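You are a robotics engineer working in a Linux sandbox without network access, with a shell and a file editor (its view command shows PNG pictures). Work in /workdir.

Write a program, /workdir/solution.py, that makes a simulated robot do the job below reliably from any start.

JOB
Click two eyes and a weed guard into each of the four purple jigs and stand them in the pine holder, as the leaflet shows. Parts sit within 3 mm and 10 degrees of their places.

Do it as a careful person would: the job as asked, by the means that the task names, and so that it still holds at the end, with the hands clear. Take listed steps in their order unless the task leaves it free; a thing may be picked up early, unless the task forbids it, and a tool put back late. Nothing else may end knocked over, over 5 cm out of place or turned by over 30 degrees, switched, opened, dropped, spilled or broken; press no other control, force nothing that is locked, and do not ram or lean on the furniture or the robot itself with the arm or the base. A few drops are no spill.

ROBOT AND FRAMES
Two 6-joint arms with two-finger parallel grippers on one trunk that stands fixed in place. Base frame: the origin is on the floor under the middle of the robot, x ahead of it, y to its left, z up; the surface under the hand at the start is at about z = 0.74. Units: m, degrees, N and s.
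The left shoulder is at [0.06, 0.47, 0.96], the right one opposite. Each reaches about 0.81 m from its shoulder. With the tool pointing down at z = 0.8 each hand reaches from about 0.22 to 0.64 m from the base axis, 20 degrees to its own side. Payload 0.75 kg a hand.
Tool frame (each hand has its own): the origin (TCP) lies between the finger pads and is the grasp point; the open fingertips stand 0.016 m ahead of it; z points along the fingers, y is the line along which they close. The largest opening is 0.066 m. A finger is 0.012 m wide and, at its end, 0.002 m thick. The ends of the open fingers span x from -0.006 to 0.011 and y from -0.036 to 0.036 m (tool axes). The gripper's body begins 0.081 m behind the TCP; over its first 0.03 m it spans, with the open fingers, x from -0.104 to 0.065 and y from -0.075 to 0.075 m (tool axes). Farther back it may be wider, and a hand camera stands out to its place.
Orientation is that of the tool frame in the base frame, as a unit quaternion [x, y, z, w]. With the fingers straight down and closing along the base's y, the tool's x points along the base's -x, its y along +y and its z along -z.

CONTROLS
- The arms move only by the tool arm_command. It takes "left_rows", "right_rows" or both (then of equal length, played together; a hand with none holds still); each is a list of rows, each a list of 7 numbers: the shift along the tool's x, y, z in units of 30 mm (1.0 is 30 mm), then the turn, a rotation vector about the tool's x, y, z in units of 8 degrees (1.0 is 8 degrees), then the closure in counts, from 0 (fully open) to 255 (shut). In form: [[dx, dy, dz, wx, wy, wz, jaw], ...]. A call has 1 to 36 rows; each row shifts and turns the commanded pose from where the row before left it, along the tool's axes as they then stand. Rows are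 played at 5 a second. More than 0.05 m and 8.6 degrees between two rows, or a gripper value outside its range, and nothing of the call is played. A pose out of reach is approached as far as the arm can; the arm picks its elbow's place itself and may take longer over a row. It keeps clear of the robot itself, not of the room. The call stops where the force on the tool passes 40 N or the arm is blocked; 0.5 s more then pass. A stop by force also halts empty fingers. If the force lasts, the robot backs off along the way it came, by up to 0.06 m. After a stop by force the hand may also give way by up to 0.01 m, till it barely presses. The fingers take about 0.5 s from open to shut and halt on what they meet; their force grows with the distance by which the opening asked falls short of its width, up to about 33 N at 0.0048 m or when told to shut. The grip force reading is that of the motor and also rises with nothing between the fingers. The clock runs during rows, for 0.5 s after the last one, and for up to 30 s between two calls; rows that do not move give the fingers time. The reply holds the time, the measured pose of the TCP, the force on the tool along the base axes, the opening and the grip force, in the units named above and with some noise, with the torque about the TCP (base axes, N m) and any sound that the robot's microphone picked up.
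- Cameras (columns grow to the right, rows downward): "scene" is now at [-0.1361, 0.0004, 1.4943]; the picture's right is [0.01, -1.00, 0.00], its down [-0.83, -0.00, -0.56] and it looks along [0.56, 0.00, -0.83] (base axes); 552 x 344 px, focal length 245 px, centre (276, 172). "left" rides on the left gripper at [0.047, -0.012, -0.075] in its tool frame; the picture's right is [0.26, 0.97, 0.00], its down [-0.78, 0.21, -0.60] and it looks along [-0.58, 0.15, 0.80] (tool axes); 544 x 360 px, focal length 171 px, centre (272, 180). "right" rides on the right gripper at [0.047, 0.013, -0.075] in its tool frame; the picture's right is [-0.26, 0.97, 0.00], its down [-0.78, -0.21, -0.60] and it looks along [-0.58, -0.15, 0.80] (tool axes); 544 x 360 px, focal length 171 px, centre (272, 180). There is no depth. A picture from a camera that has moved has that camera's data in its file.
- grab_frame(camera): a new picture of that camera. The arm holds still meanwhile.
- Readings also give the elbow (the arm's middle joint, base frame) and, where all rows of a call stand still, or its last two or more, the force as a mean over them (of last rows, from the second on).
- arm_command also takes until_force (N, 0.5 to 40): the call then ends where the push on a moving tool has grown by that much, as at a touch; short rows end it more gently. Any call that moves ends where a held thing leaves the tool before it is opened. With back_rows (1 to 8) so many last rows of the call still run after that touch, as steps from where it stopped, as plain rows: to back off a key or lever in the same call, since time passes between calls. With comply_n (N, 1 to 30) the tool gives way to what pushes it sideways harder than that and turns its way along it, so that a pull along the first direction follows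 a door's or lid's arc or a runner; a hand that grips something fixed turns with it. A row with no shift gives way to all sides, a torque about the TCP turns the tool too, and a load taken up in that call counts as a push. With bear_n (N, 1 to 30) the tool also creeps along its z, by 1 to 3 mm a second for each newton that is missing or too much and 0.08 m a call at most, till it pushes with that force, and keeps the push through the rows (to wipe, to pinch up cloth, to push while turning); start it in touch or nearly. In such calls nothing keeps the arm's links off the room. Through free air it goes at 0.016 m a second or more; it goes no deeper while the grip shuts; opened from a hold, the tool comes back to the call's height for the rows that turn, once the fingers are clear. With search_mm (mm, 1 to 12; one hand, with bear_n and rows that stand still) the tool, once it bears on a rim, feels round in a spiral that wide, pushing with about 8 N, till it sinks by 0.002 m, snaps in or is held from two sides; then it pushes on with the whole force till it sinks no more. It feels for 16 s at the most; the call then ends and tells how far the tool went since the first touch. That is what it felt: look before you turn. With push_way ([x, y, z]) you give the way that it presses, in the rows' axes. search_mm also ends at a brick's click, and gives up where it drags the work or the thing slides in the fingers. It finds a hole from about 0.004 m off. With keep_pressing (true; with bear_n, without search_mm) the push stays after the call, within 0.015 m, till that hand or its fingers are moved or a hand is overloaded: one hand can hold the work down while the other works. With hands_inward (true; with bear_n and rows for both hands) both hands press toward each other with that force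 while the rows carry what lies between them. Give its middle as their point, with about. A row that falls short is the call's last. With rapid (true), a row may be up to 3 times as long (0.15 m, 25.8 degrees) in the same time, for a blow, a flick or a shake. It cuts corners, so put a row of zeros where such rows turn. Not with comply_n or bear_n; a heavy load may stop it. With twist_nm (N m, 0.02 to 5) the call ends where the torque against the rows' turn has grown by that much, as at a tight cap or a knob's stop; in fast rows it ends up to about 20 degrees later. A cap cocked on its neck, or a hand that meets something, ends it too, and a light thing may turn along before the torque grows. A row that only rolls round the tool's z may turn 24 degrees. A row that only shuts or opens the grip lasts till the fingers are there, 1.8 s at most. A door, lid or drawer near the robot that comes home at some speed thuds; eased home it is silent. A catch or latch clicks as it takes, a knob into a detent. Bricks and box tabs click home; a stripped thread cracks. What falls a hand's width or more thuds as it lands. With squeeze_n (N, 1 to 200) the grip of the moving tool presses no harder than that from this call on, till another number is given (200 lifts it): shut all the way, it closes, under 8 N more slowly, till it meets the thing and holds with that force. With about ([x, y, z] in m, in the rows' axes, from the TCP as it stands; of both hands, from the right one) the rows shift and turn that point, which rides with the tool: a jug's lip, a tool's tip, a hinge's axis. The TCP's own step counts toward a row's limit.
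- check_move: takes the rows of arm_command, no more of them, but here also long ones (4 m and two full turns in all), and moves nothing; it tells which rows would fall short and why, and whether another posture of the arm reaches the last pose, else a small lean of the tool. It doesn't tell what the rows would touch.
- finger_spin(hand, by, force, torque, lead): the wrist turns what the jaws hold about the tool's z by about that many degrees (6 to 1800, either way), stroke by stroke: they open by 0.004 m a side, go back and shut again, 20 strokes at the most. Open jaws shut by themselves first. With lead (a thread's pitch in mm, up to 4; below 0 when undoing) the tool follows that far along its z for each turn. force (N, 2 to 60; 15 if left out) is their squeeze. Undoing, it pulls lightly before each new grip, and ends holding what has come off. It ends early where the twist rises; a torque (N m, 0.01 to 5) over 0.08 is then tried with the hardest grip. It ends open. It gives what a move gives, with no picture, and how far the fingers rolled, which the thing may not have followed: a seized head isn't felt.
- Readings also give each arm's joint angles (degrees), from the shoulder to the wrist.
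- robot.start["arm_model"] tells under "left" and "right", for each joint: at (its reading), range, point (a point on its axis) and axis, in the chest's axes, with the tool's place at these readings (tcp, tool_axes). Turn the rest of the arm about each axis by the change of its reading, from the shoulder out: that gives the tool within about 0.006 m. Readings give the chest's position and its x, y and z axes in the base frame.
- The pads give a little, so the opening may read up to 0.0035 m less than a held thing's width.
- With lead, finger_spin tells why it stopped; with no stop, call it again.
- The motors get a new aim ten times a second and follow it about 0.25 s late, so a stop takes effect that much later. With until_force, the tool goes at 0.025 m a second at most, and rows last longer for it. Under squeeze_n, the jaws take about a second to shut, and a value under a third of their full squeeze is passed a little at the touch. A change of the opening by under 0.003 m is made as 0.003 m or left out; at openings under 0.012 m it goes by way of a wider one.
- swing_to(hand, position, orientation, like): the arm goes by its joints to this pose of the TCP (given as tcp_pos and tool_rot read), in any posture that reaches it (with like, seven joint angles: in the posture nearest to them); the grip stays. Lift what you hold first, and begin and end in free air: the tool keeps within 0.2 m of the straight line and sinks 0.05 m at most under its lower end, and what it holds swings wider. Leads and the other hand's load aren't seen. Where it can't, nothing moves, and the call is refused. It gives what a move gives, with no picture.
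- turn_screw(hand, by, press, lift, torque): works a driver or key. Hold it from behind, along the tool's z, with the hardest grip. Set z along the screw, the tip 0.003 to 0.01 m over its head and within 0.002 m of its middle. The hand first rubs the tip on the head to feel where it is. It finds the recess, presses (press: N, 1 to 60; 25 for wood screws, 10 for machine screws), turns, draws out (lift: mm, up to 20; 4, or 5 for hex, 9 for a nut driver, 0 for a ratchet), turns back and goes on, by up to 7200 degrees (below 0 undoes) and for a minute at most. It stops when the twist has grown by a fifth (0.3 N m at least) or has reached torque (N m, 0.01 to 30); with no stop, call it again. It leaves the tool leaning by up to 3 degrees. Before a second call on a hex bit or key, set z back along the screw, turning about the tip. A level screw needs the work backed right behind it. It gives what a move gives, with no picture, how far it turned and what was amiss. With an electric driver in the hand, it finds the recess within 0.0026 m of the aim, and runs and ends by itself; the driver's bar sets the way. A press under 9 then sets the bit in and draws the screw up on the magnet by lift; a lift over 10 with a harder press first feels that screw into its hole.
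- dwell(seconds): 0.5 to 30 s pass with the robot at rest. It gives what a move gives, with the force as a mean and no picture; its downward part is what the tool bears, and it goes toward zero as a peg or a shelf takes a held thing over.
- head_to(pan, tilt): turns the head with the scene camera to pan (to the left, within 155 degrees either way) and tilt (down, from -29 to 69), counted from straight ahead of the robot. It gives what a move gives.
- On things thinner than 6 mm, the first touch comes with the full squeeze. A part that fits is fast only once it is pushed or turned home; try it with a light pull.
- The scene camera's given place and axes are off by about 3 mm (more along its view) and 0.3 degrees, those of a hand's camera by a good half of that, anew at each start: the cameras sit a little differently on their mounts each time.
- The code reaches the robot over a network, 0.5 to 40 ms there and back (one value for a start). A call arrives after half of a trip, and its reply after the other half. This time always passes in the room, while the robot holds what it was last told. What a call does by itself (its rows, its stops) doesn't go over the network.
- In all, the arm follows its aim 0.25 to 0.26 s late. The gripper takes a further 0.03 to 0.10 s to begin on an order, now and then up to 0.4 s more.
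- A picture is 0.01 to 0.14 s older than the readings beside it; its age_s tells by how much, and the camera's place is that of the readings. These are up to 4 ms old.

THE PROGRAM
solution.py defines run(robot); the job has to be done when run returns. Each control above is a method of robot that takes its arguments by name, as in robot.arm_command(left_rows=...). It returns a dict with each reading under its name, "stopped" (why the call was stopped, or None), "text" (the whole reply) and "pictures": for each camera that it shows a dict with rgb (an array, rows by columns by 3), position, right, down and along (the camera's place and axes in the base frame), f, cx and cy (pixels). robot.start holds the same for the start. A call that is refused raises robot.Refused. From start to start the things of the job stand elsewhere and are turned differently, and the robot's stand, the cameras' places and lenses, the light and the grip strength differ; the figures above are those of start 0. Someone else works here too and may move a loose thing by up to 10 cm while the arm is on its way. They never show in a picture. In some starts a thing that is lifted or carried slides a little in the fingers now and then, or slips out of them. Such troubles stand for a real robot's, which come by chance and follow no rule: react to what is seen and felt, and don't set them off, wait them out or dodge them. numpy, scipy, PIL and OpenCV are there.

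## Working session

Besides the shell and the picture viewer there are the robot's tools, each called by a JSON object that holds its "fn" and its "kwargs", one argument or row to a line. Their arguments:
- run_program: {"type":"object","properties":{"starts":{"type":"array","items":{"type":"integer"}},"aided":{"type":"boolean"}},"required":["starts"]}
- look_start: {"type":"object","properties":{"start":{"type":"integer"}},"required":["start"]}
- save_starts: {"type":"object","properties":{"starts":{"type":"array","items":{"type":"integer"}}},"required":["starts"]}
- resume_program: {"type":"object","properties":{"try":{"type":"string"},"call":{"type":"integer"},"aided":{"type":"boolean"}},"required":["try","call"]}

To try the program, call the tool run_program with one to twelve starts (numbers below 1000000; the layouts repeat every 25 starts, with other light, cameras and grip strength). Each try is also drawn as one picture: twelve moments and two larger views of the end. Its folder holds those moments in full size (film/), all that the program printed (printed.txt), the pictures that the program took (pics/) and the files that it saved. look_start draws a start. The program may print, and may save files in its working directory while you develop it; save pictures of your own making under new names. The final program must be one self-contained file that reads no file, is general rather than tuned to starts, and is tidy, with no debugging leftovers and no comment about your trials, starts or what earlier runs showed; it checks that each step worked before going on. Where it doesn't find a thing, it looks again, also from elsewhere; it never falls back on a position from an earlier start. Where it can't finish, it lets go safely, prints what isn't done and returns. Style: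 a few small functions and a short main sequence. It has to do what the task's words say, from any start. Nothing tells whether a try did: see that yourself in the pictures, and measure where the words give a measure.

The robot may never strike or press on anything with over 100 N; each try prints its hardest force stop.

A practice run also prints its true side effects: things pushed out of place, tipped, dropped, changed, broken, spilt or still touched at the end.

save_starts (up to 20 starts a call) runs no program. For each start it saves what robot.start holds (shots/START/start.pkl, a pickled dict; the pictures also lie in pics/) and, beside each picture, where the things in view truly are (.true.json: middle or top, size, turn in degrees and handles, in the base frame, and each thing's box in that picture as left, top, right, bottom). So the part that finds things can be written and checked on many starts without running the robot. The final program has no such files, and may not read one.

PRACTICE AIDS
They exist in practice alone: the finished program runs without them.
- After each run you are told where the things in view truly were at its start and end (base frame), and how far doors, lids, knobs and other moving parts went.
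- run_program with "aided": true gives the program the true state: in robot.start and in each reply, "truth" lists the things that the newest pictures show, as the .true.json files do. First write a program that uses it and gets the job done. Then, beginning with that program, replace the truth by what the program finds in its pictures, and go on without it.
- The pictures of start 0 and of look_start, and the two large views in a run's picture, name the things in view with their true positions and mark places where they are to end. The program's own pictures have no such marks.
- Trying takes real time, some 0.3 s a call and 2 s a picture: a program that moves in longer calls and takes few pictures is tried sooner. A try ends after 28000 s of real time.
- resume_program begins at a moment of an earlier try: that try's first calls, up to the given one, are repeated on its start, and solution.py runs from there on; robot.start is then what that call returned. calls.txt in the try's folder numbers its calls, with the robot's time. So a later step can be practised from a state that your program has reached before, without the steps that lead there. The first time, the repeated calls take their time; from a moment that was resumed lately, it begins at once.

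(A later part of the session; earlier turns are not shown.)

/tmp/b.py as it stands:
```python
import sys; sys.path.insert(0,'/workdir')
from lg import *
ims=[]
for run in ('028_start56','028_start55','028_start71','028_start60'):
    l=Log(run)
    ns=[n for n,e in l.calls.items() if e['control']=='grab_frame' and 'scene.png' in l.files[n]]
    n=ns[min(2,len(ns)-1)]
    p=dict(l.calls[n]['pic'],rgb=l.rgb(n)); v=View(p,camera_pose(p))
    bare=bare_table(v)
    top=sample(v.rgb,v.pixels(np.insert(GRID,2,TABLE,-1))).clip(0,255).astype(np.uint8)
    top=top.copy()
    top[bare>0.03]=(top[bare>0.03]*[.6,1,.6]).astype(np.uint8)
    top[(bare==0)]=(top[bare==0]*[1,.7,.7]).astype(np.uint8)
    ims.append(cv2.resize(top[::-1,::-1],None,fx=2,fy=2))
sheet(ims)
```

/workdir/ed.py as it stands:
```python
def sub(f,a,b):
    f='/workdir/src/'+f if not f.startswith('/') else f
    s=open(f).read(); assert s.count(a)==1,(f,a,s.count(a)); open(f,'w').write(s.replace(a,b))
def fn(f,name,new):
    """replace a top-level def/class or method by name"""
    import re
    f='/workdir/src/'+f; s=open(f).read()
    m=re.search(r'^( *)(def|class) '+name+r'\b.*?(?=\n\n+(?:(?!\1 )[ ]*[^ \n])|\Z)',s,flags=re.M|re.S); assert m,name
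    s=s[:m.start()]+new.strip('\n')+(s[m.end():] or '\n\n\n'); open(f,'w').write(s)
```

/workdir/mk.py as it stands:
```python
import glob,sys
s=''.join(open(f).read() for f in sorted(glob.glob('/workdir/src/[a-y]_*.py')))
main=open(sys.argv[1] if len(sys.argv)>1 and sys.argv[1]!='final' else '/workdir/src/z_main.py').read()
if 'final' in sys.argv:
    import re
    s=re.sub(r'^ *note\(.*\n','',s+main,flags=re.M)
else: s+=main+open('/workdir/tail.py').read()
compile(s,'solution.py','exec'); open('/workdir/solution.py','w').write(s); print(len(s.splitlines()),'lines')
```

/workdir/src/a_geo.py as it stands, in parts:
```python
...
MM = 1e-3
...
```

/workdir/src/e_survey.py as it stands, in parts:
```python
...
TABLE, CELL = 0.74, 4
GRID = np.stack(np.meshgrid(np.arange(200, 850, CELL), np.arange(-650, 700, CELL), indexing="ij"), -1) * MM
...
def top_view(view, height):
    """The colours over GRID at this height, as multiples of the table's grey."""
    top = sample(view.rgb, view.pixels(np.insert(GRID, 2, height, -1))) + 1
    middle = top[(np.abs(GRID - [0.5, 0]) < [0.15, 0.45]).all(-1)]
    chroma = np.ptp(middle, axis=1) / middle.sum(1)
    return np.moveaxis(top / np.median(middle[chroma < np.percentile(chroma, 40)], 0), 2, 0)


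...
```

View /workdir/pics/a.png

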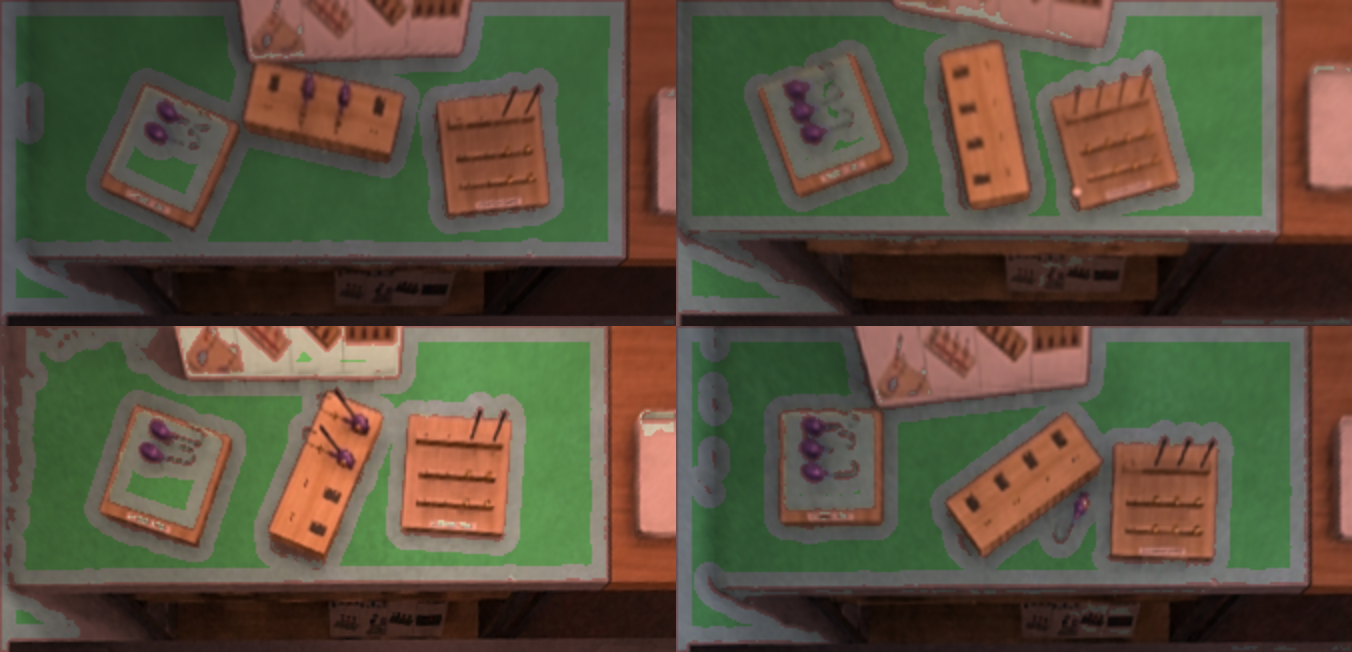

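```bash
cd /workdir && python - <<'E'
from ed import *
fn('e_survey.py','bare_table','''
def bare_table(view):
    """For each cell of GRID, how far around it the table is bare. Small grey patches are not table."""
    top = top_view(view, TABLE)
    grey = cv2.GaussianBlur(top.mean(0), (0, 0), 0.8)
    even = (np.ptp(top, axis=0) < 0.22 * grey) & (np.hypot(*np.gradient(grey)) < 0.06) & (np.abs(grey - 1) < 0.4)
    bare = cv2.distanceTransform(np.pad(even[1:-1, 1:-1], 1).astype(np.uint8), cv2.DIST_L2, 5) * CELL * MM
    _, patch, boxes, _ = cv2.connectedComponentsWithStats((bare > 0.012).astype(np.uint8))
    return bare * ((patch > 0) & (boxes[patch, 2:4].max(-1) * CELL > 220))
''')
E
python /tmp/b.py && python mk.py && cat t4.py fake.py
```

```text
1636 lines
from fake import *
exec(open('src/z_main.py').read())
print(len(GUARD_GRIPS)); key={id(g):i for i,g in enumerate(GUARD_GRIPS)}
rig.stock['guard']=set()
for s,lay in enumerate(LAY):
    h=lay['holder']; rig.holder=pose([*h['centre'][:2],.764])@spin(Z,h['yaw']); rig.standing=[]; out=[]
    for _ in range(4):
        try: g,a,b=plan_standing(rig)
        except Trouble as e: out.append(str(e)); break
        c=plan_berth(rig,a,b,())[0]; T=rig.holder@BERTHS[b]@g.pose; G=inv(SEATS['guard'])@g.pose
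        q=np.degrees(a.joints(T))
        out.append('%d%s %.1f t%2.0f %s q%2.0f/%2.0f'%(b,a.name[0],c,np.degrees(np.arccos(-T[2,2])),'l%3.0f a%4.0f'%(np.degrees(np.arctan2(-G[2,0],-G[2,2])),np.degrees(np.arctan2(-G[0,1],G[1,1]))) if g.name=='guard' else 'CHEEK %+.1f'%g.pose[0,0],q[1],q[2])); rig.standing.append(b)
    print('%2d'%s,' | '.join(out))
# planner dry run without vision
from dev import *
from lay2 import LAY
class Robot:
    def __init__(s,k): s.start=shot(k)
    def swing_to(s,**k): return dict(text='',stopped=None)
    def arm_command(s,**k): s.rows=getattr(s,'rows',0)+len(list(k.values())[0]); return dict(text='',stopped=None)
    def grab_frame(s,camera): return dict(text='',pictures=s.start['pictures'])
Arm.observe=lambda s,l=0:None
rig=Rig(Robot(0)); L,R=rig.arms
print(fmt(gap(L.tool,L.measured)[None]*np.ones((4,1))) if 0 else off(L.tool,L.measured))
rig.survey(); print(rig.robot.rows,fmt(L.tool))
```

View /workdir/pics/a.png

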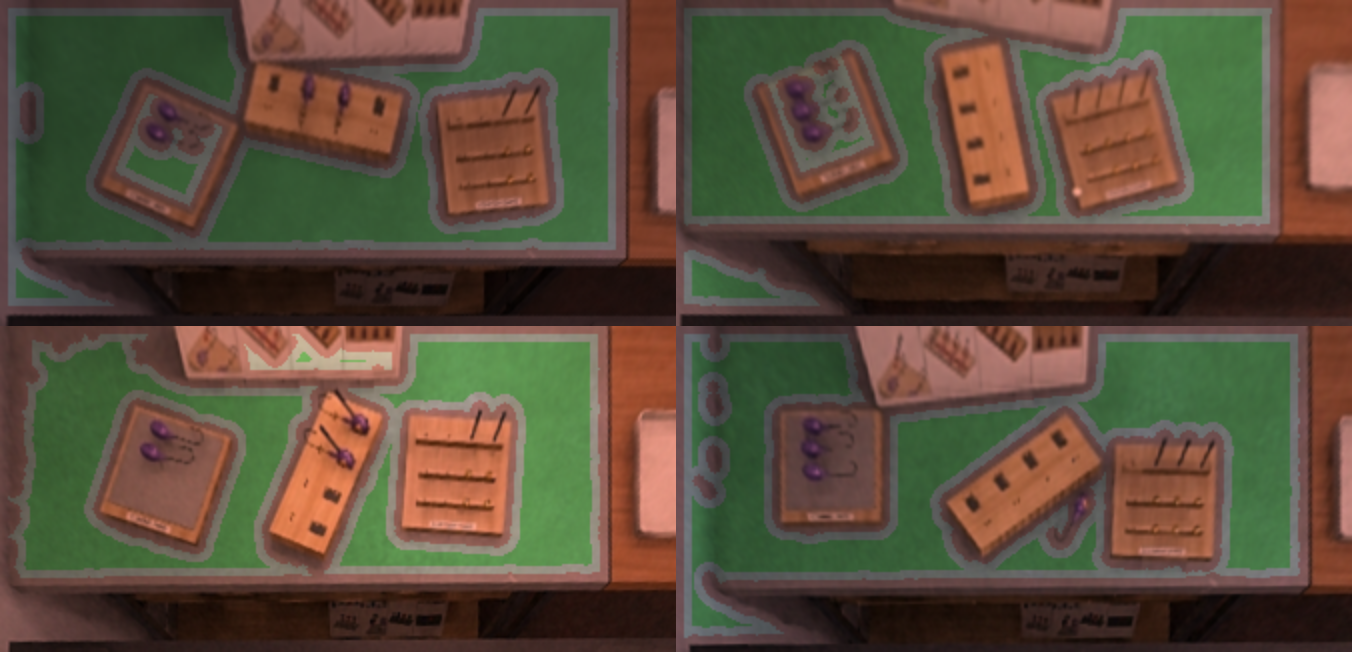

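```bash
cd /workdir && python - <<'E'
from ed import *
sub('e_survey.py',"(boxes[patch, 2:4].max(-1) * CELL > 220)","(sizes[patch, cv2.CC_STAT_AREA] * CELL ** 2 > 170 ** 2)")
sub('e_survey.py',"_, patch, boxes, _ =","_, patch, sizes, _ =")
sub('e_survey.py',"< 0.22 * grey","< 0.14 * grey")
E
python /tmp/b.py && python mk.py && sed -i 's/rig.standing=\[\]/rig.standing={}/; s/rig.standing.append(b)/rig.standing[b]=a/' t4.py && sed -i 's/^rig.stock\[.guard.\]=set()/rig.stock["guard"]=set(); rig.bare[:]=0/' t4.py && timeout 550 python t4.py
```

```text
1636 lines
(np.float64(1.3877787807814457e-14), np.float64(6.4542396777493055e-15))
36 [525.7 470.  945. ] [  0. 175.   0.]
598
 0 3r 1.1 t35 l 80 a -20 q57/54 | 1l 0.5 t30 l 20 a -10 q48/71 | 2r 0.8 t26 l 75 a -10 q52/60 | 0r 0.5 t26 l 75 a  10 q45/74
 1 1l 0.6 t26 l 75 a -10 q46/73 | 2r 0.6 t24 l 55 a  30 q48/67 | 3r 0.4 t16 l 45 a  20 q42/76 | 0l 0.5 t22 l 70 a -10 q46/70
 2 0l 0.5 t17 l 65 a  10 q45/72 | 3l 0.3 t13 l 60 a -10 q28/103 | 2l 0.3 t10 l 60 a  -0 q32/96 | 1l 0.3 t10 l 60 a  -0 q40/79
 3 2l 0.9 t28 l-25 a-160 q46/73 | 3l 1.0 t26 l-25 a-170 q48/67 | 1r 0.6 t24 l 55 a -30 q49/67 | 0r 0.4 t22 l 70 a -10 q43/77
 4 1l 0.8 t23 l-40 a-150 q41/81 | 2l 0.8 t17 l-40 a-160 q42/78 | 3l 0.8 t15 l-35 a-180 q40/82 | 0r 0.5 t19 l 60 a -20 q46/69
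 5 0l 2.5 t57 l100 a  30 q61/57 | 1l 1.1 t35 l 80 a  20 q56/56 | 2l 0.6 t26 l 70 a  20 q50/65 | 3l 0.5 t26 l 60 a  30 q47/71
 6 1l 2.0 t59 l 10 a 160 q61/60 | 0r 2.2 t30 l 25 a -30 q60/46 | 2l 1.0 t34 l 20 a  30 q56/56 | 3l 1.1 t34 l 20 a  30 q51/66
 7 0l 3.1 t58 l105 a  20 q63/53 | 1l 1.3 t39 l 85 a  20 q57/56 | 2r 0.6 t30 l 25 a  30 q49/68 | 3r 0.5 t30 l 20 a  10 q42/82
 8 0l 0.8 t30 l 25 a  30 q51/65 | 1l 0.7 t28 l 25 a  20 q45/75 | 2l 0.8 t26 l 25 a  10 q41/83 | 3l 0.8 t12 l-40 a-170 q44/72
 9 3l 1.8 t38 l 15 a -30 q60/49 | 2l 0.7 t32 l 20 a -20 q50/68 | 1l 0.6 t24 l 30 a -20 q43/78 | 0r 0.7 t22 l 70 a -10 q53/57
10 1r 1.2 t34 l-20 a 150 q54/60 | 0r 1.2 t34 l-20 a 150 q54/60 | 2l 0.6 t26 l 60 a  30 q49/67 | 3l 0.4 t16 l 45 a  20 q40/81
11 1l 1.0 t34 l 20 a  30 q56/55 | 2l 0.8 t32 l 20 a  20 q49/68 | 0r 0.8 t34 l 20 a -30 q54/59 | 3l 0.8 t30 l 20 a  10 q44/78
12 3l 0.9 t30 l 20 a -10 q44/78 | 2l 0.9 t20 l-30 a-180 q46/70 | 1r 0.6 t22 l 65 a -20 q52/60 | 0r 0.5 t15 l 50 a -20 q43/75
13 0r 1.6 t50 l  0 a  20 q59/58 | 1l 1.1 t36 l 75 a  30 q57/54 | 2l 0.6 t26 l 70 a  20 q48/69 | 3l 0.4 t13 l 60 a  10 q41/78
14 2l 0.8 t33 l 70 a -30 q54/59 | 3r 0.8 t33 l 70 a  30 q57/54 | 1l 0.6 t26 l 60 a -30 q49/66 | 0l 0.4 t17 l 65 a -10 q42/78
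15 2r 1.2 t40 l 80 a  30 q57/55 | 1l 0.8 t30 l 75 a -20 q56/54 | 3r 0.7 t29 l 65 a  30 q53/60 | 0l 0.6 t26 l 70 a -20 q53/59
16 2l 0.4 t25 l 35 a -30 q43/78 | 3r 0.5 t29 l 65 a  30 q49/68 | 1l 0.3 t12 l 40 a -10 q35/90 | 0l 0.3 t16 l 35 a -10 q27/107
17 0r 0.8 t30 l 25 a  30 q53/60 | 1r 0.7 t28 l 25 a  20 q47/72 | 2l 0.6 t26 l 70 a  20 q47/70 | 3l 0.5 t13 l 60 a  10 q44/73
18 0l 1.2 t39 l 85 a  20 q57/56 | 1l 0.8 t26 l 75 a  10 q56/53 | 3r 0.5 t24 l 30 a  20 q45/74 | 2l 0.7 t25 l 75 a  -0 q51/61
19 1l 0.7 t12 l-40 a-170 q38/85 | 2l 0.7 t30 l 20 a  10 q35/97 | 0r 0.6 t22 l 70 a -10 q47/69 | 3l 0.6 t30 l 20 a  10 q41/85
20 0l 0.7 t26 l 60 a  30 q54/57 | 1l 0.5 t19 l 60 a  20 q44/74 | 2l 0.4 t 9 l 55 a  10 q39/83 | 3l 0.3 t 5 l 55 a  -0 q33/93
21 3r 4.4 t57 l100 a -30 q66/47 | 2r 2.0 t57 l100 a -30 q60/60 | 1l 0.5 t17 l 40 a -20 q49/64 | 0l 0.4 t30 l 20 a -10 q42/83
22 3r 3.4 t58 l105 a -20 q63/53 | 2r 1.4 t46 l 95 a -10 q58/57 | 1l 0.6 t23 l 40 a -30 q48/68 | 0l 0.4 t24 l 30 a -20 q39/85
23 2l 0.8 t28 l 25 a  20 q43/79 | 3l 0.8 t17 l-40 a-160 q44/73 | 1r 0.7 t23 l 40 a -30 q54/56 | 0r 0.5 t20 l 35 a -20 q44/74
24 0l 1.0 t35 l 80 a  20 q55/58 | 1l 0.7 t25 l 75 a  -0 q55/54 | 2l 0.6 t25 l 75 a  -0 q49/66 | 3r 0.6 t27 l 30 a  30 q48/69
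```

View /workdir/pics/a.png

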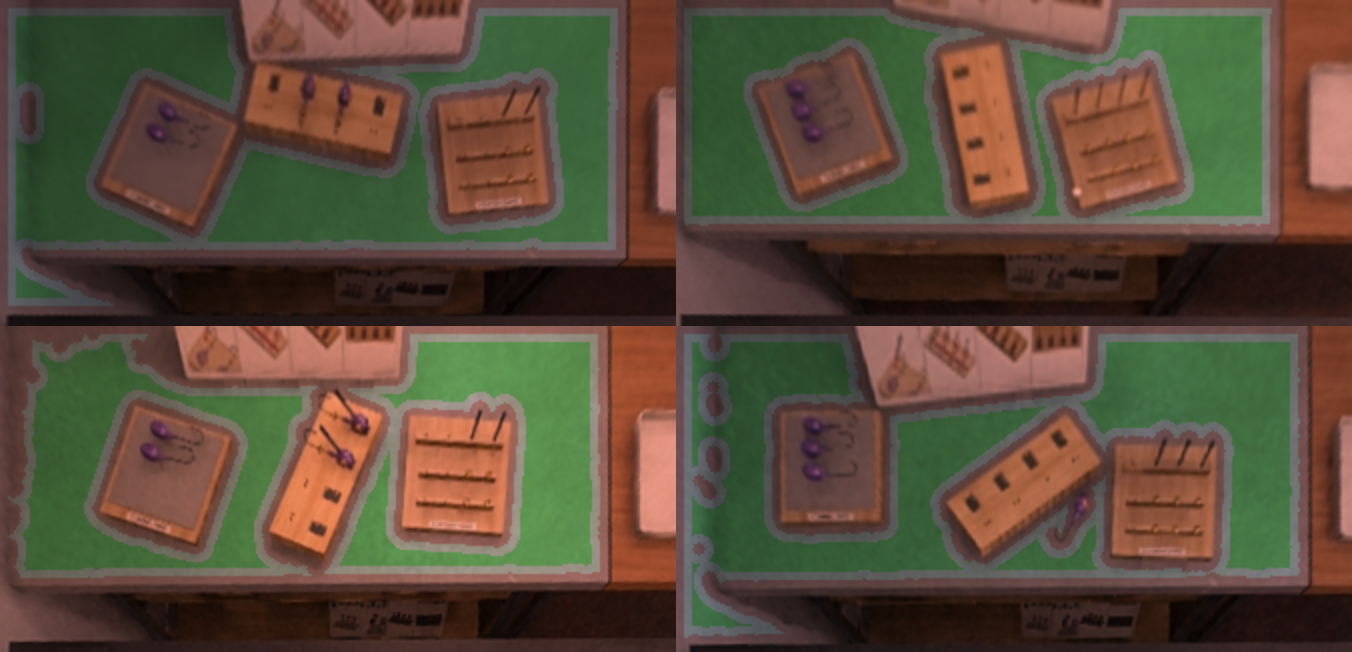

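{"fn": "run_program", "kwargs": {
  "starts": [47,56,60,71,72,55,61,62],
  "aided": true
}}

```text
start 47: the program ran to its end; ended at 1862 s after 1343 calls; force stops 0; side effects: none; picture: runs/030_start47/film.png
truly, at the start (base frame, m): pine jig holder middle [0.531, 0.029, 0.756], turned -18.0 degrees; musky jig middle [0.501, 0.269, 0.764], turned -77.0 degrees; musky jig middle [0.545, 0.272, 0.764], turned -82.0 degrees; musky jig middle [0.593, 0.286, 0.764], turned -75.0 degrees; musky jig middle [0.636, 0.29, 0.764], turned -80.0 degrees; stem eye middle [0.478, -0.21, 0.763], turned -78.0 degrees; long weed guard middle [0.599, -0.179, 0.785], turned -78.0 degrees; stem eye middle [0.486, -0.249, 0.763], turned -78.0 degrees; long weed guard middle [0.608, -0.222, 0.785], turned -78.0 degrees; stem eye middle [0.494, -0.288, 0.763], turned -78.0 degrees; long weed guard middle [0.617, -0.265, 0.785], turned -78.0 degrees; long weed guard middle [0.626, -0.308, 0.785], turned -78.0 degrees; eye and guard board middle [0.554, -0.255, 0.752], turned -78.0 degrees
truly, at the end (base frame, m): pine jig holder middle [0.531, 0.029, 0.756], turned -18.0 degrees; musky jig middle [0.634, 0.003, 0.779], turned 71.0 degrees; musky jig middle [0.566, 0.023, 0.779], turned 70.0 degrees; musky jig middle [0.499, 0.046, 0.779], turned 71.0 degrees; musky jig middle [0.434, 0.067, 0.779], turned 72.0 degrees; stem eye middle [0.614, -0.026, 0.771], turned 71.0 degrees; long weed guard middle [0.633, -0.001, 0.795], turned 6.0 degrees; stem eye middle [0.546, -0.006, 0.771], turned 70.0 degrees; long weed guard middle [0.564, 0.018, 0.795], turned 5.0 degrees; stem eye middle [0.479, 0.017, 0.771], turned 71.0 degrees; long weed guard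 middle [0.498, 0.042, 0.795], turned 4.0 degrees; stem eye middle [0.414, 0.038, 0.771], turned 72.0 degrees; stem eye middle [0.431, 0.032, 0.771], turned 72.0 degrees; long weed guard middle [0.432, 0.063, 0.795], turned 71.0 degrees; jig board middle [0.561, 0.281, 0.747], turned -79.0 degrees; eye and guard board middle [0.555, -0.255, 0.752], turned -78.0 degrees
All four jigs stand in the holder with their eyes and guards.
calls 1343

start 56: the program ran to its end; ended at 3383 s after 2223 calls; force stops 2, the hardest at 40 N; side effects: none; picture: runs/030_start56/film.png
truly, at the start (base frame, m): pine jig holder middle [0.611, 0.048, 0.756], turned 77.0 degrees; musky jig middle [0.473, 0.377, 0.764], turned -112.0 degrees; musky jig middle [0.51, 0.355, 0.764], turned -117.0 degrees; musky jig middle [0.558, 0.339, 0.764], turned -110.0 degrees; musky jig middle [0.595, 0.317, 0.764], turned -115.0 degrees; stem eye middle [0.466, -0.233, 0.763], turned -84.0 degrees; long weed guard middle [0.59, -0.215, 0.785], turned -84.0 degrees; stem eye middle [0.471, -0.273, 0.763], turned -84.0 degrees; stem eye middle [0.525, -0.268, 0.763], turned -84.0 degrees; stem eye middle [0.475, -0.313, 0.763], turned -84.0 degrees; stem eye middle [0.529, -0.307, 0.763], turned -84.0 degrees; stem eye middle [0.479, -0.353, 0.763], turned -84.0 degrees; stem eye middle [0.534, -0.347, 0.763], turned -84.0 degrees; eye and guard board middle [0.537, -0.286, 0.752], turned -84.0 degrees; jig board middle [0.528, 0.353, 0.747], turned -114.0 degrees
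truly, at the end (base frame, m): pine jig holder middle [0.611, 0.048, 0.756], turned 77.0 degrees; musky jig middle [0.597, 0.015, 0.779], turned 167.0 degrees; musky jig middle [0.629, 0.151, 0.779], turned 169.0 degrees; musky jig middle [0.582, -0.053, 0.779], turned 169.0 degrees; musky jig middle [0.545, 0.536, 0.749], turned -9.0 degrees; stem eye middle [0.66, 0.136, 0.771], turned 169.0 degrees; long weed guard middle [0.633, 0.15, 0.795], turned 104.0 degrees; stem eye middle [0.664, 0.153, 0.771], turned 169.0 degrees; stem eye middle [0.513, 0.549, 0.759], turned -85.0 degrees; long weed guard middle [0.603, -0.346, 0.785], turned -84.0 degrees; jig board middle [0.529, 0.355, 0.747], turned -114.0 degrees; eye and guard board middle [0.536, -0.286, 0.752], turned -84.0 degrees; towel tray middle [0.535, -0.707, 0.751], turned -90.0 degrees
 thing left the tool; the commanded pose is now the measured one
EXC in fetch_stray:left,eye 166 Trouble('the left arm was stopped: stopped in row 1 (left hand): the force on the tool passed its limit at 40 N (the readings are from after the stop)
A step failed: the left arm was stopped: stopped in row 1 (left hand): the force on the tool passed its limit at 40 N (the readings are from after the stop); the commanded pose is now the measured one
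EXC in fetch_stray:left,eye 197 Trouble('the hand does not get to its mark')
A step failed: the hand does not get to its mark
EXC in fetch_stray:left,eye 595 Trouble('the hand does not get to its mark')
A step failed: the hand does not get to its mark
EXC in fetch_stray:left,eye 679 Trouble('a thing is not where it was expected')
A step failed: a thing is not where it was expected
EXC in fetch_stray:left,eye 747 Trouble('the hand does not get to its mark')
A step failed: the hand does not get to its mark
EXC in fetch_stray:left,eye 816 Trouble('the left arm was stopped: stopped in row 4 (left hand): the force on the tool passed its limit at 40 N (the readings are from after the stop)
A step failed: the left arm was stopped: stopped in row 4 (left hand): the force on the tool passed its limit at 40 N (the readings are from after the stop); the commanded pose is now the measured one
EXC in fetch_stray:left,eye 829 Trouble('a thing is not where it was expected')
A step failed: a thing is not where it was expected
EXC in fetch_stray:right,eye 853 OutOfReach('no posture reaches there')
A step failed: no posture reaches there
EXC in fetch_stray:left,eye 912 Trouble('a thing is not where it was expected')
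A step failed: a thing is not where it was expected
EXC in fetch_stray:left,eye 920 Trouble('a thing is not where it was expected')
A step failed: a thing is not where it was expected
EXC in fetch_stray:right,eye 954 OutOfReach('no posture reaches there')
A step failed: no posture reaches there
EXC in fetch_stray:left,eye 1014 Trouble('the hand does not get to its mark')
A step failed: the hand does not get to its mark
EXC in fetch_stray:left,eye 1045 Trouble('the hand does not get to its mark')
A step failed: the hand does not get to its mark
A dropped eye cannot be picked up
EXC in fit:right,left eye 1088 Trouble('a thing has slid in the fingers')
A step failed: a thing has slid in the fingers
A step failed: no eye is left
Not done: 1 jigs are not finished and in the holder; 0 of those in it are not checked.
calls 2223

start 60: the program ran to its end; ended at 1826 s after 1326 calls; force stops 0; side effects: none; picture: runs/030_start60/film.png
truly, at the start (base frame, m): pine jig holder middle [0.526, 0.011, 0.756], turned 126.0 degrees; musky jig middle [0.51, 0.395, 0.764], turned -88.0 degrees; musky jig middle [0.553, 0.391, 0.764], turned -93.0 degrees; musky jig middle [0.603, 0.396, 0.764], turned -86.0 degrees; musky jig middle [0.646, 0.392, 0.764], turned -91.0 degrees; stem eye middle [0.435, -0.203, 0.763], turned -92.0 degrees; stem eye middle [0.49, -0.206, 0.763], turned -92.0 degrees; long weed guard middle [0.56, -0.202, 0.785], turned -92.0 degrees; stem eye middle [0.433, -0.243, 0.763], turned -92.0 degrees; stem eye middle [0.488, -0.246, 0.763], turned -92.0 degrees; long weed guard middle [0.558, -0.246, 0.785], turned -92.0 degrees; stem eye middle [0.432, -0.283, 0.763], turned -92.0 degrees; stem eye middle [0.487, -0.286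, 0.763], turned -92.0 degrees; long weed guard middle [0.557, -0.29, 0.785], turned -92.0 degrees; stem eye middle [0.43, -0.323, 0.763], turned -92.0 degrees; stem eye middle [0.485, -0.325, 0.763], turned -92.0 degrees
truly, at the end (base frame, m): pine jig holder middle [0.526, 0.011, 0.756], turned 126.0 degrees; musky jig middle [0.583, -0.079, 0.779], turned -144.0 degrees; musky jig middle [0.543, -0.022, 0.779], turned -143.0 degrees; musky jig middle [0.499, 0.036, 0.779], turned -143.0 degrees; musky jig middle [0.459, 0.093, 0.779], turned -144.0 degrees; stem eye middle [0.521, 0.064, 0.771], turned -143.0 degrees; long weed guard middle [0.503, 0.039, 0.795], turned 174.0 degrees; stem eye middle [0.492, 0.106, 0.771], turned -144.0 degrees; stem eye middle [0.481, 0.121, 0.771], turned -144.0 degrees; long weed guard middle [0.463, 0.096, 0.795], turned 176.0 degrees; jig board middle [0.57, 0.396, 0.747], turned -90.0 degrees; eye and guard board middle [0.498, -0.266, 0.752], turned -92.0 degrees; towel tray middle [0.535, -0.707, 0.751], turned -90.0 degrees
All four jigs stand in the holder with their eyes and guards.
calls 1326

start 71: the program ran to its end; ended at 3222 s after 2330 calls; force stops 1, the hardest at 45 N; side effects: none; picture: runs/030_start71/film.png
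truly, at the start (base frame, m): pine jig holder middle [0.534, 0.051, 0.756], turned -23.0 degrees; musky jig middle [0.488, 0.387, 0.764], turned -107.0 degrees; musky jig middle [0.527, 0.369, 0.764], turned -112.0 degrees; musky jig middle [0.576, 0.358, 0.764], turned -105.0 degrees; musky jig middle [0.615, 0.339, 0.764], turned -110.0 degrees; stem eye middle [0.481, -0.138, 0.763], turned -95.0 degrees; stem eye middle [0.536, -0.142, 0.763], turned -95.0 degrees; stem eye middle [0.478, -0.178, 0.763], turned -95.0 degrees; stem eye middle [0.533, -0.182, 0.763], turned -95.0 degrees; stem eye middle [0.475, -0.218, 0.763], turned -95.0 degrees; stem eye middle [0.53, -0.222, 0.763], turned -95.0 degrees; long weed guard middle [0.6, -0.229, 0.785], turned -95.0 degrees; stem eye middle [0.472, -0.257, 0.763], turned -95.0 degrees; stem eye middle [0.527, -0.262, 0.763], turned -95.0 degrees; long weed guard middle [0.596, -0.273, 0.785], turned -95.0 degrees; eye and guard board middle [0.542, -0.203, 0.752], turned -95.0 degrees
truly, at the end (base frame, m): pine jig holder middle [0.534, 0.051, 0.756], turned -23.0 degrees; musky jig middle [0.633, 0.017, 0.779], turned 67.0 degrees; musky jig middle [0.57, 0.044, 0.779], turned 66.0 degrees; musky jig middle [0.503, 0.07, 0.779], turned 67.0 degrees; musky jig middle [0.439, 0.099, 0.779], turned 67.0 degrees; stem eye middle [0.481, 0.042, 0.771], turned 67.0 degrees; long weed guard middle [0.502, 0.066, 0.795], turned 2.0 degrees; stem eye middle [0.418, 0.071, 0.771], turned 67.0 degrees; long weed guard middle [0.438, 0.095, 0.795], turned 60.0 degrees; jig board middle [0.545, 0.369, 0.747], turned -109.0 degrees; towel tray middle [0.535, -0.657, 0.751], turned -90.0 degrees; eye and guard board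 middle [0.543, -0.203, 0.752], turned -94.0 degrees
EXC in fit:right,left eye 946 Trouble('the left eye does not click in')
A step failed: the left eye does not click in
EXC in fit:right,right eye 1166 Trouble('the right eye has come out again')
A step failed: the right eye has come out again
EXC in fetch_stray:right,eye 1201 Trouble('the hand does not get to its mark')
A step failed: the hand does not get to its mark
EXC in fetch_stray:right,eye 1312 Trouble('the right arm was stopped: stopped in row 3 (right hand): the force on the tool passed its limit at 45 N (the readings are from after the sto
A step failed: the right arm was stopped: stopped in row 3 (right hand): the force on the tool passed its limit at 45 N (the readings are from after the stop); the commanded pose is now the measured one
EXC in fit:right,guard 1738 Trouble('the hand does not get to its mark')
A step failed: the hand does not get to its mark
EXC in fit:right,guard 2087 Trouble('the guard does not click in')
A step failed: the guard does not click in
All four jigs stand in the holder with their eyes and guards.
calls 2330

start 72: the program ran to its end; ended at 2041 s after 1527 calls; force stops 1, the hardest at 40 N; side effects: none; picture: runs/030_start72/film.png
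truly, at the start (base frame, m): pine jig holder middle [0.531, 0.029, 0.756], turned -18.0 degrees; musky jig middle [0.501, 0.269, 0.764], turned -77.0 degrees; musky jig middle [0.545, 0.272, 0.764], turned -82.0 degrees; musky jig middle [0.593, 0.286, 0.764], turned -75.0 degrees; musky jig middle [0.636, 0.29, 0.764], turned -80.0 degrees; stem eye middle [0.478, -0.21, 0.763], turned -78.0 degrees; long weed guard middle [0.599, -0.179, 0.785], turned -78.0 degrees; stem eye middle [0.486, -0.249, 0.763], turned -78.0 degrees; long weed guard middle [0.608, -0.222, 0.785], turned -78.0 degrees; stem eye middle [0.494, -0.288, 0.763], turned -78.0 degrees; long weed guard middle [0.617, -0.265, 0.785], turned -78.0 degrees; stem eye middle [0.502, -0.327, 0.763], turned -78.0 degrees; long weed guard middle [0.626, -0.308, 0.785], turned -78.0 degrees; eye and guard board middle [0.554, -0.255, 0.752], turned -78.0 degrees; jig board middle [0.561, 0.281, 0.747], turned -79.0 degrees
truly, at the end (base frame, m): pine jig holder middle [0.531, 0.029, 0.756], turned -18.0 degrees; musky jig middle [0.631, 0.004, 0.779], turned 71.0 degrees; musky jig middle [0.566, 0.024, 0.779], turned 71.0 degrees; musky jig middle [0.499, 0.045, 0.779], turned 72.0 degrees; musky jig middle [0.435, 0.07, 0.779], turned 72.0 degrees; long weed guard middle [0.63, 0.0, 0.795], turned 6.0 degrees; stem eye middle [0.547, -0.005, 0.771], turned 71.0 degrees; long weed guard middle [0.565, 0.02, 0.795], turned 7.0 degrees; stem eye middle [0.48, 0.015, 0.771], turned 72.0 degrees; long weed guard middle [0.498, 0.041, 0.795], turned 7.0 degrees; stem eye middle [0.415, 0.04, 0.771], turned 72.0 degrees; long weed guard middle [0.433, 0.065, 0.795], turned -40.0 degrees; jig board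 middle [0.561, 0.281, 0.747], turned -79.0 degrees; eye and guard board middle [0.549, -0.26, 0.752], turned -79.0 degrees; towel tray middle [0.535, -0.707, 0.751], turned -90.0 degrees
EXC in take_over:right 1169 Trouble('a thing is not where it was expected')
A step failed: a thing is not where it was expected
A step failed: it found no way there; nothing moved
All four jigs stand in the holder with their eyes and guards.
calls 1526

start 55: the program ran to its end; ended at 1992 s after 1470 calls; force stops 0; side effects: none; picture: runs/030_start55/film.png
truly, at the start (base frame, m): pine jig holder middle [0.582, 0.08, 0.756], turned -169.0 degrees; musky jig middle [0.534, 0.373, 0.764], turned -67.0 degrees; musky jig middle [0.576, 0.384, 0.764], turned -72.0 degrees; musky jig middle [0.621, 0.407, 0.764], turned -65.0 degrees; musky jig middle [0.663, 0.417, 0.764], turned -70.0 degrees; stem eye middle [0.482, -0.135, 0.763], turned -75.0 degrees; stem eye middle [0.535, -0.12, 0.763], turned -75.0 degrees; long weed guard middle [0.6, -0.096, 0.785], turned -75.0 degrees; stem eye middle [0.492, -0.173, 0.763], turned -75.0 degrees; stem eye middle [0.545, -0.159, 0.763], turned -75.0 degrees; long weed guard middle [0.612, -0.138, 0.785], turned -75.0 degrees; stem eye middle [0.503, -0.212, 0.763], turned -75.0 degrees; stem eye middle [0.556, -0.197, 0.763], turned -75.0 degrees; long weed guard middle [0.624, -0.18, 0.785], turned -75.0 degrees; stem eye middle [0.514, -0.25, 0.763], turned -75.0 degrees; long weed guard middle [0.636, -0.223, 0.785], turned -75.0 degrees
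truly, at the end (base frame, m): pine jig holder middle [0.582, 0.08, 0.756], turned -169.0 degrees; musky jig middle [0.687, 0.093, 0.779], turned -80.0 degrees; musky jig middle [0.618, 0.08, 0.779], turned -78.0 degrees; musky jig middle [0.548, 0.067, 0.779], turned -78.0 degrees; musky jig middle [0.48, 0.053, 0.779], turned -79.0 degrees; long weed guard middle [0.686, 0.098, 0.795], turned -145.0 degrees; long weed guard middle [0.617, 0.085, 0.795], turned -143.0 degrees; stem eye middle [0.532, 0.098, 0.771], turned -78.0 degrees; long weed guard middle [0.547, 0.071, 0.795], turned -144.0 degrees; stem eye middle [0.464, 0.085, 0.771], turned -79.0 degrees; long weed guard middle [0.479, 0.058, 0.795], turned -143.0 degrees; jig board middle [0.59, 0.396, 0.747], turned -69.0 degrees; towel tray middle [0.585, -0.657, 0.751], turned -90.0 degrees; eye and guard board middle [0.565, -0.183, 0.752], turned -73.0 degrees
EXC in take_over:right 110 Trouble('the hand does not get to its mark')
A step failed: the hand does not get to its mark
EXC in fetch_part:right,eye 188 OutOfReach('the right arm cannot reach that far')
A step failed: the right arm cannot reach that far
EXC in fetch_part:right,eye 202 OutOfReach('the right arm cannot reach that far')
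A step failed: the right arm cannot reach that far
All four jigs stand in the holder with their eyes and guards.
calls 1470

start 61: the program ran to its end; ended at 1819 s after 1274 calls; force stops 0; side effects: none; picture: runs/030_start61/film.png
truly, at the start (base frame, m): pine jig holder middle [0.571, 0.056, 0.756], turned 81.0 degrees; musky jig middle [0.466, 0.399, 0.764], turned -108.0 degrees; musky jig middle [0.506, 0.38, 0.764], turned -113.0 degrees; musky jig middle [0.554, 0.368, 0.764], turned -106.0 degrees; musky jig middle [0.593, 0.349, 0.764], turned -111.0 degrees; stem eye middle [0.454, -0.192, 0.763], turned -100.0 degrees; long weed guard middle [0.578, -0.208, 0.785], turned -100.0 degrees; stem eye middle [0.446, -0.231, 0.763], turned -100.0 degrees; long weed guard middle [0.57, -0.252, 0.785], turned -100.0 degrees; stem eye middle [0.439, -0.27, 0.763], turned -100.0 degrees; stem eye middle [0.493, -0.28, 0.763], turned -100.0 degrees; long weed guard middle [0.562, -0.295, 0.785], turned -100.0 degrees; stem eye middle [0.432, -0.31, 0.763], turned -100.0 degrees; stem eye middle [0.486, -0.32, 0.763], turned -100.0 degrees; eye and guard board middle [0.507, -0.262, 0.752], turned -100.0 degrees; jig board middle [0.524, 0.38, 0.747], turned -110.0 degrees
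truly, at the end (base frame, m): pine jig holder middle [0.571, 0.056, 0.756], turned 81.0 degrees; musky jig middle [0.56, 0.023, 0.779], turned 172.0 degrees; musky jig middle [0.57, 0.093, 0.779], turned 171.0 degrees; musky jig middle [0.55, -0.046, 0.779], turned 170.0 degrees; musky jig middle [0.58, 0.162, 0.779], turned 171.0 degrees; stem eye middle [0.603, 0.079, 0.771], turned 171.0 degrees; stem eye middle [0.605, 0.097, 0.771], turned 171.0 degrees; long weed guard middle [0.575, 0.092, 0.795], turned 105.0 degrees; stem eye middle [0.613, 0.148, 0.771], turned 171.0 degrees; long weed guard middle [0.585, 0.161, 0.795], turned 132.0 degrees; jig board middle [0.524, 0.38, 0.747], turned -110.0 degrees; eye and guard board middle [0.506, -0.263, 0.752], turned -100.0 degrees; towel tray middle [0.535, -0.707, 0.751], turned -90.0 degrees
EXC in fit:right,guard 808 OutOfReach('the right arm cannot reach that far')
A step failed: the right arm cannot reach that far
All four jigs stand in the holder with their eyes and guards.
calls 1274

start 62: the program ran to its end; ended at 1773 s after 1237 calls; force stops 0; side effects: none; picture: runs/030_start62/film.png
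truly, at the start (base frame, m): pine jig holder middle [0.467, 0.049, 0.756], turned 34.0 degrees; musky jig middle [0.431, 0.373, 0.764], turned -80.0 degrees; musky jig middle [0.474, 0.374, 0.764], turned -85.0 degrees; musky jig middle [0.523, 0.386, 0.764], turned -78.0 degrees; musky jig middle [0.566, 0.387, 0.764], turned -83.0 degrees; stem eye middle [0.367, -0.213, 0.763], turned -73.0 degrees; stem eye middle [0.419, -0.197, 0.763], turned -73.0 degrees; stem eye middle [0.379, -0.252, 0.763], turned -73.0 degrees; stem eye middle [0.431, -0.235, 0.763], turned -73.0 degrees; long weed guard middle [0.497, -0.213, 0.785], turned -73.0 degrees; stem eye middle [0.391, -0.29, 0.763], turned -73.0 degrees; stem eye middle [0.443, -0.274, 0.763], turned -73.0 degrees; long weed guard middle [0.511, -0.255, 0.785], turned -73.0 degrees; stem eye middle [0.403, -0.328, 0.763], turned -73.0 degrees; stem eye middle [0.455, -0.312, 0.763], turned -73.0 degrees; long weed guard middle [0.524, -0.297, 0.785], turned -73.0 degrees
truly, at the end (base frame, m): pine jig holder middle [0.467, 0.049, 0.756], turned 34.0 degrees; musky jig middle [0.491, 0.075, 0.779], turned 125.0 degrees; musky jig middle [0.434, 0.035, 0.779], turned 123.0 degrees; musky jig middle [0.551, 0.112, 0.779], turned 124.0 degrees; musky jig middle [0.377, -0.005, 0.779], turned 124.0 degrees; long weed guard middle [0.554, 0.108, 0.795], turned 109.0 degrees; stem eye middle [0.404, -0.028, 0.771], turned 124.0 degrees; long weed guard middle [0.38, -0.008, 0.795], turned 108.0 degrees; jig board middle [0.491, 0.382, 0.747], turned -82.0 degrees; eye and guard board middle [0.446, -0.254, 0.752], turned -73.0 degrees; towel tray middle [0.485, -0.707, 0.751], turned -90.0 degrees
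EXC in take_over:right 382 Trouble('the hand does not get to its mark')
A step failed: the hand does not get to its mark
All four jigs stand in the holder with their eyes and guards.
calls 1237
```

```bash
cd /workdir && cp -r src old/src5 && python sm.py 030_start56 | cut -c1-330 | head -48
```

```text
030_start56
2 fetch_jig: al3 sc0.78 in0.81  
21 fetch_part:right,eye al4 sc0.89 in0.83  
37 fit:right,left eye al0 sc0.73 in0.66  43:['heard: thud', 'stopped in row 3 (right hand): the held thing left the tool; the commanded pose is now the EXC Trouble('the right arm was stopped: stopped in row 3 (right hand): the held thing left LOST right eye stray eye [[480.0, 114.0], [804.0, -650.0], [760.0, 662.0], [764.0, 614.
50 take_over:right al13 sc0.75 in0.71  stray eye [[480.0, 118.0], [844.0, 662.0], [804.0, -650.0], [772.0, 674.0], [760.0, 606.0]
95 fetch_stray:left,eye al8 sc0.70 in0.74  
127 put_away:left al0 sc9.00 in9.00  
127 lay_down:left al0 sc9.00 in9.00  lay [520. 186. 766.] [ 15. -98. -14.] stray eye [[492.0, 222.0], [760.0, 662.0], [748.0, 610.0], [520.0, 186.0]] left
135 fetch_stray:left,eye al8 sc0.77 in9.00  164:['stopped in row 1 (left hand): the force on the tool passed its limit at 40 N (the readings are from afte EXC Trouble('the left arm was stopped: stopped in row 1 (left hand): the force on the tool stray eye [[500.0, 226.0], [768.0, 662.0], [816.0, 646.0], [520.0, 186.0]] left
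169 fetch_stray:left,eye al8 sc0.75 in9.00  EXC Trouble('the hand does not get to its mark') stray eye [[500.0, 226.0], [564.0, 242.0], [768.0, 666.0], [748.0, 610.0], [436.0, 294.0],
200 fetch_stray:left,eye al9 sc0.79 in0.68  
236 put_away:left al0 sc9.00 in9.00  
236 lay_down:left al0 sc9.00 in9.00  lay [508.  78. 792.] [ 17. -96.  22.] stray eye [[504.0, 58.0], [508.0, 78.0]] left
244 fetch_stray:left,eye al9 sc0.76 in0.70  
277 put_away:left al0 sc9.00 in9.00  
277 lay_down:left al0 sc9.00 in9.00  lay [520. 110. 749.] [ -1. -99. -14.] stray eye [[520.0, 114.0], [584.0, 226.0], [524.0, 250.0], [772.0, 670.0], [520.0, 110.0]]
285 fetch_stray:left,eye al8 sc0.29 in0.56  
316 put_away:left al0 sc9.00 in9.00  
316 lay_down:left al0 sc9.00 in9.00  lay [508.  26. 749.] [-12.  -4.  99.] stray eye [[500.0, 38.0], [508.0, 26.0]] left
324 fetch_stray:left,eye al9 sc0.74 in0.71  
357 put_away:left al0 sc9.00 in9.00  
357 lay_down:left al0 sc9.00 in9.00  lay [512.  94. 749.] [-27.  -7.  96.] stray eye [[476.0, 98.0], [512.0, 94.0]] left
364 fetch_stray:left,eye al9 sc0.77 in0.75  
397 put_away:left al0 sc9.00 in9.00  
397 lay_down:left al0 sc9.00 in9.00  lay [524. 202. 759.] [  5. -98. -21.] stray eye [[512.0, 190.0], [564.0, 242.0], [436.0, 294.0], [772.0, 670.0], [752.0, 614.0],
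405 fetch_stray:left,eye al8 sc0.75 in0.75  
437 put_away:left al0 sc9.00 in9.00  
437 lay_down:left al0 sc9.00 in9.00  lay [508.  42. 812.] [ -3. -91.  41.] stray eye [[512.0, 86.0], [584.0, 226.0], [772.0, 670.0], [524.0, 250.0], [804.0, -650.0],
445 fetch_stray:left,eye al8 sc0.72 in0.74  
476 put_away:left al0 sc9.00 in9.00  
476 lay_down:left al0 sc9.00 in9.00  lay [512.  46. 770.] [ 47. -88.   4.] stray eye [[496.0, 38.0], [584.0, 226.0], [524.0, 250.0], [436.0, 294.0], [772.0, 670.0], 
484 fetch_stray:left,eye al9 sc0.69 in0.74  
518 put_away:left al0 sc9.00 in9.00  
518 lay_down:left al0 sc9.00 in9.00  lay [512. 106. 749.] [ 31. -93. -18.] stray eye [[500.0, 98.0], [584.0, 226.0], [772.0, 670.0], [504.0, 262.0], [512.0, 106.0]] 
526 fetch_stray:left,eye al8 sc0.69 in0.74  
557 put_away:left al0 sc9.00 in9.00  
557 lay_down:left al0 sc9.00 in9.00  lay [516. 174. 751.] [-20. -94. -28.] stray eye [[500.0, 166.0], [436.0, 294.0], [524.0, 250.0], [584.0, 226.0], [772.0, 670.0],
565 fetch_stray:left,eye al9 sc0.70 in9.00  EXC Trouble('the hand does not get to its mark') stray eye [[504.0, 166.0], [584.0, 226.0], [520.0, 254.0], [472.0, 278.0], [436.0, 294.0],
598 fetch_stray:left,eye al8 sc0.73 in0.68  
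630 put_away:left al0 sc9.00 in9.00  
630 lay_down:left al0 sc9.00 in9.00  lay [512.  82. 757.] [ 21. -97.  -7.] stray eye [[504.0, 102.0], [512.0, 82.0]] left
638 fetch_stray:left,eye al8 sc0.77 in0.72  
669 put_away:left al0 sc9.00 in9.00  
669 lay_down:left al0 sc9.00 in9.00  lay [512.  42. 749.] [-43.   1.  91.] stray eye [[516.0, 34.0], [584.0, 226.0], [768.0, 670.0], [740.0, 650.0], [804.0, -650.0],
677 fetch_stray:left,eye al0 sc0.43 in9.00  EXC Trouble('a thing is not where it was expected') stray eye [[516.0, 34.0], [584.0, 226.0], [768.0, 670.0], [520.0, 254.0], [740.0, 650.0], 
683 fetch_stray:left,eye al7 sc0.66 in0.83  
712 put_away:left al0 sc9.00 in9.00  
712 lay_down:left al0 sc9.00 in9.00  lay [536. 134. 754.] [-20. -55.  81.] stray eye [[528.0, 130.0], [564.0, 242.0], [536.0, 134.0]] left
```

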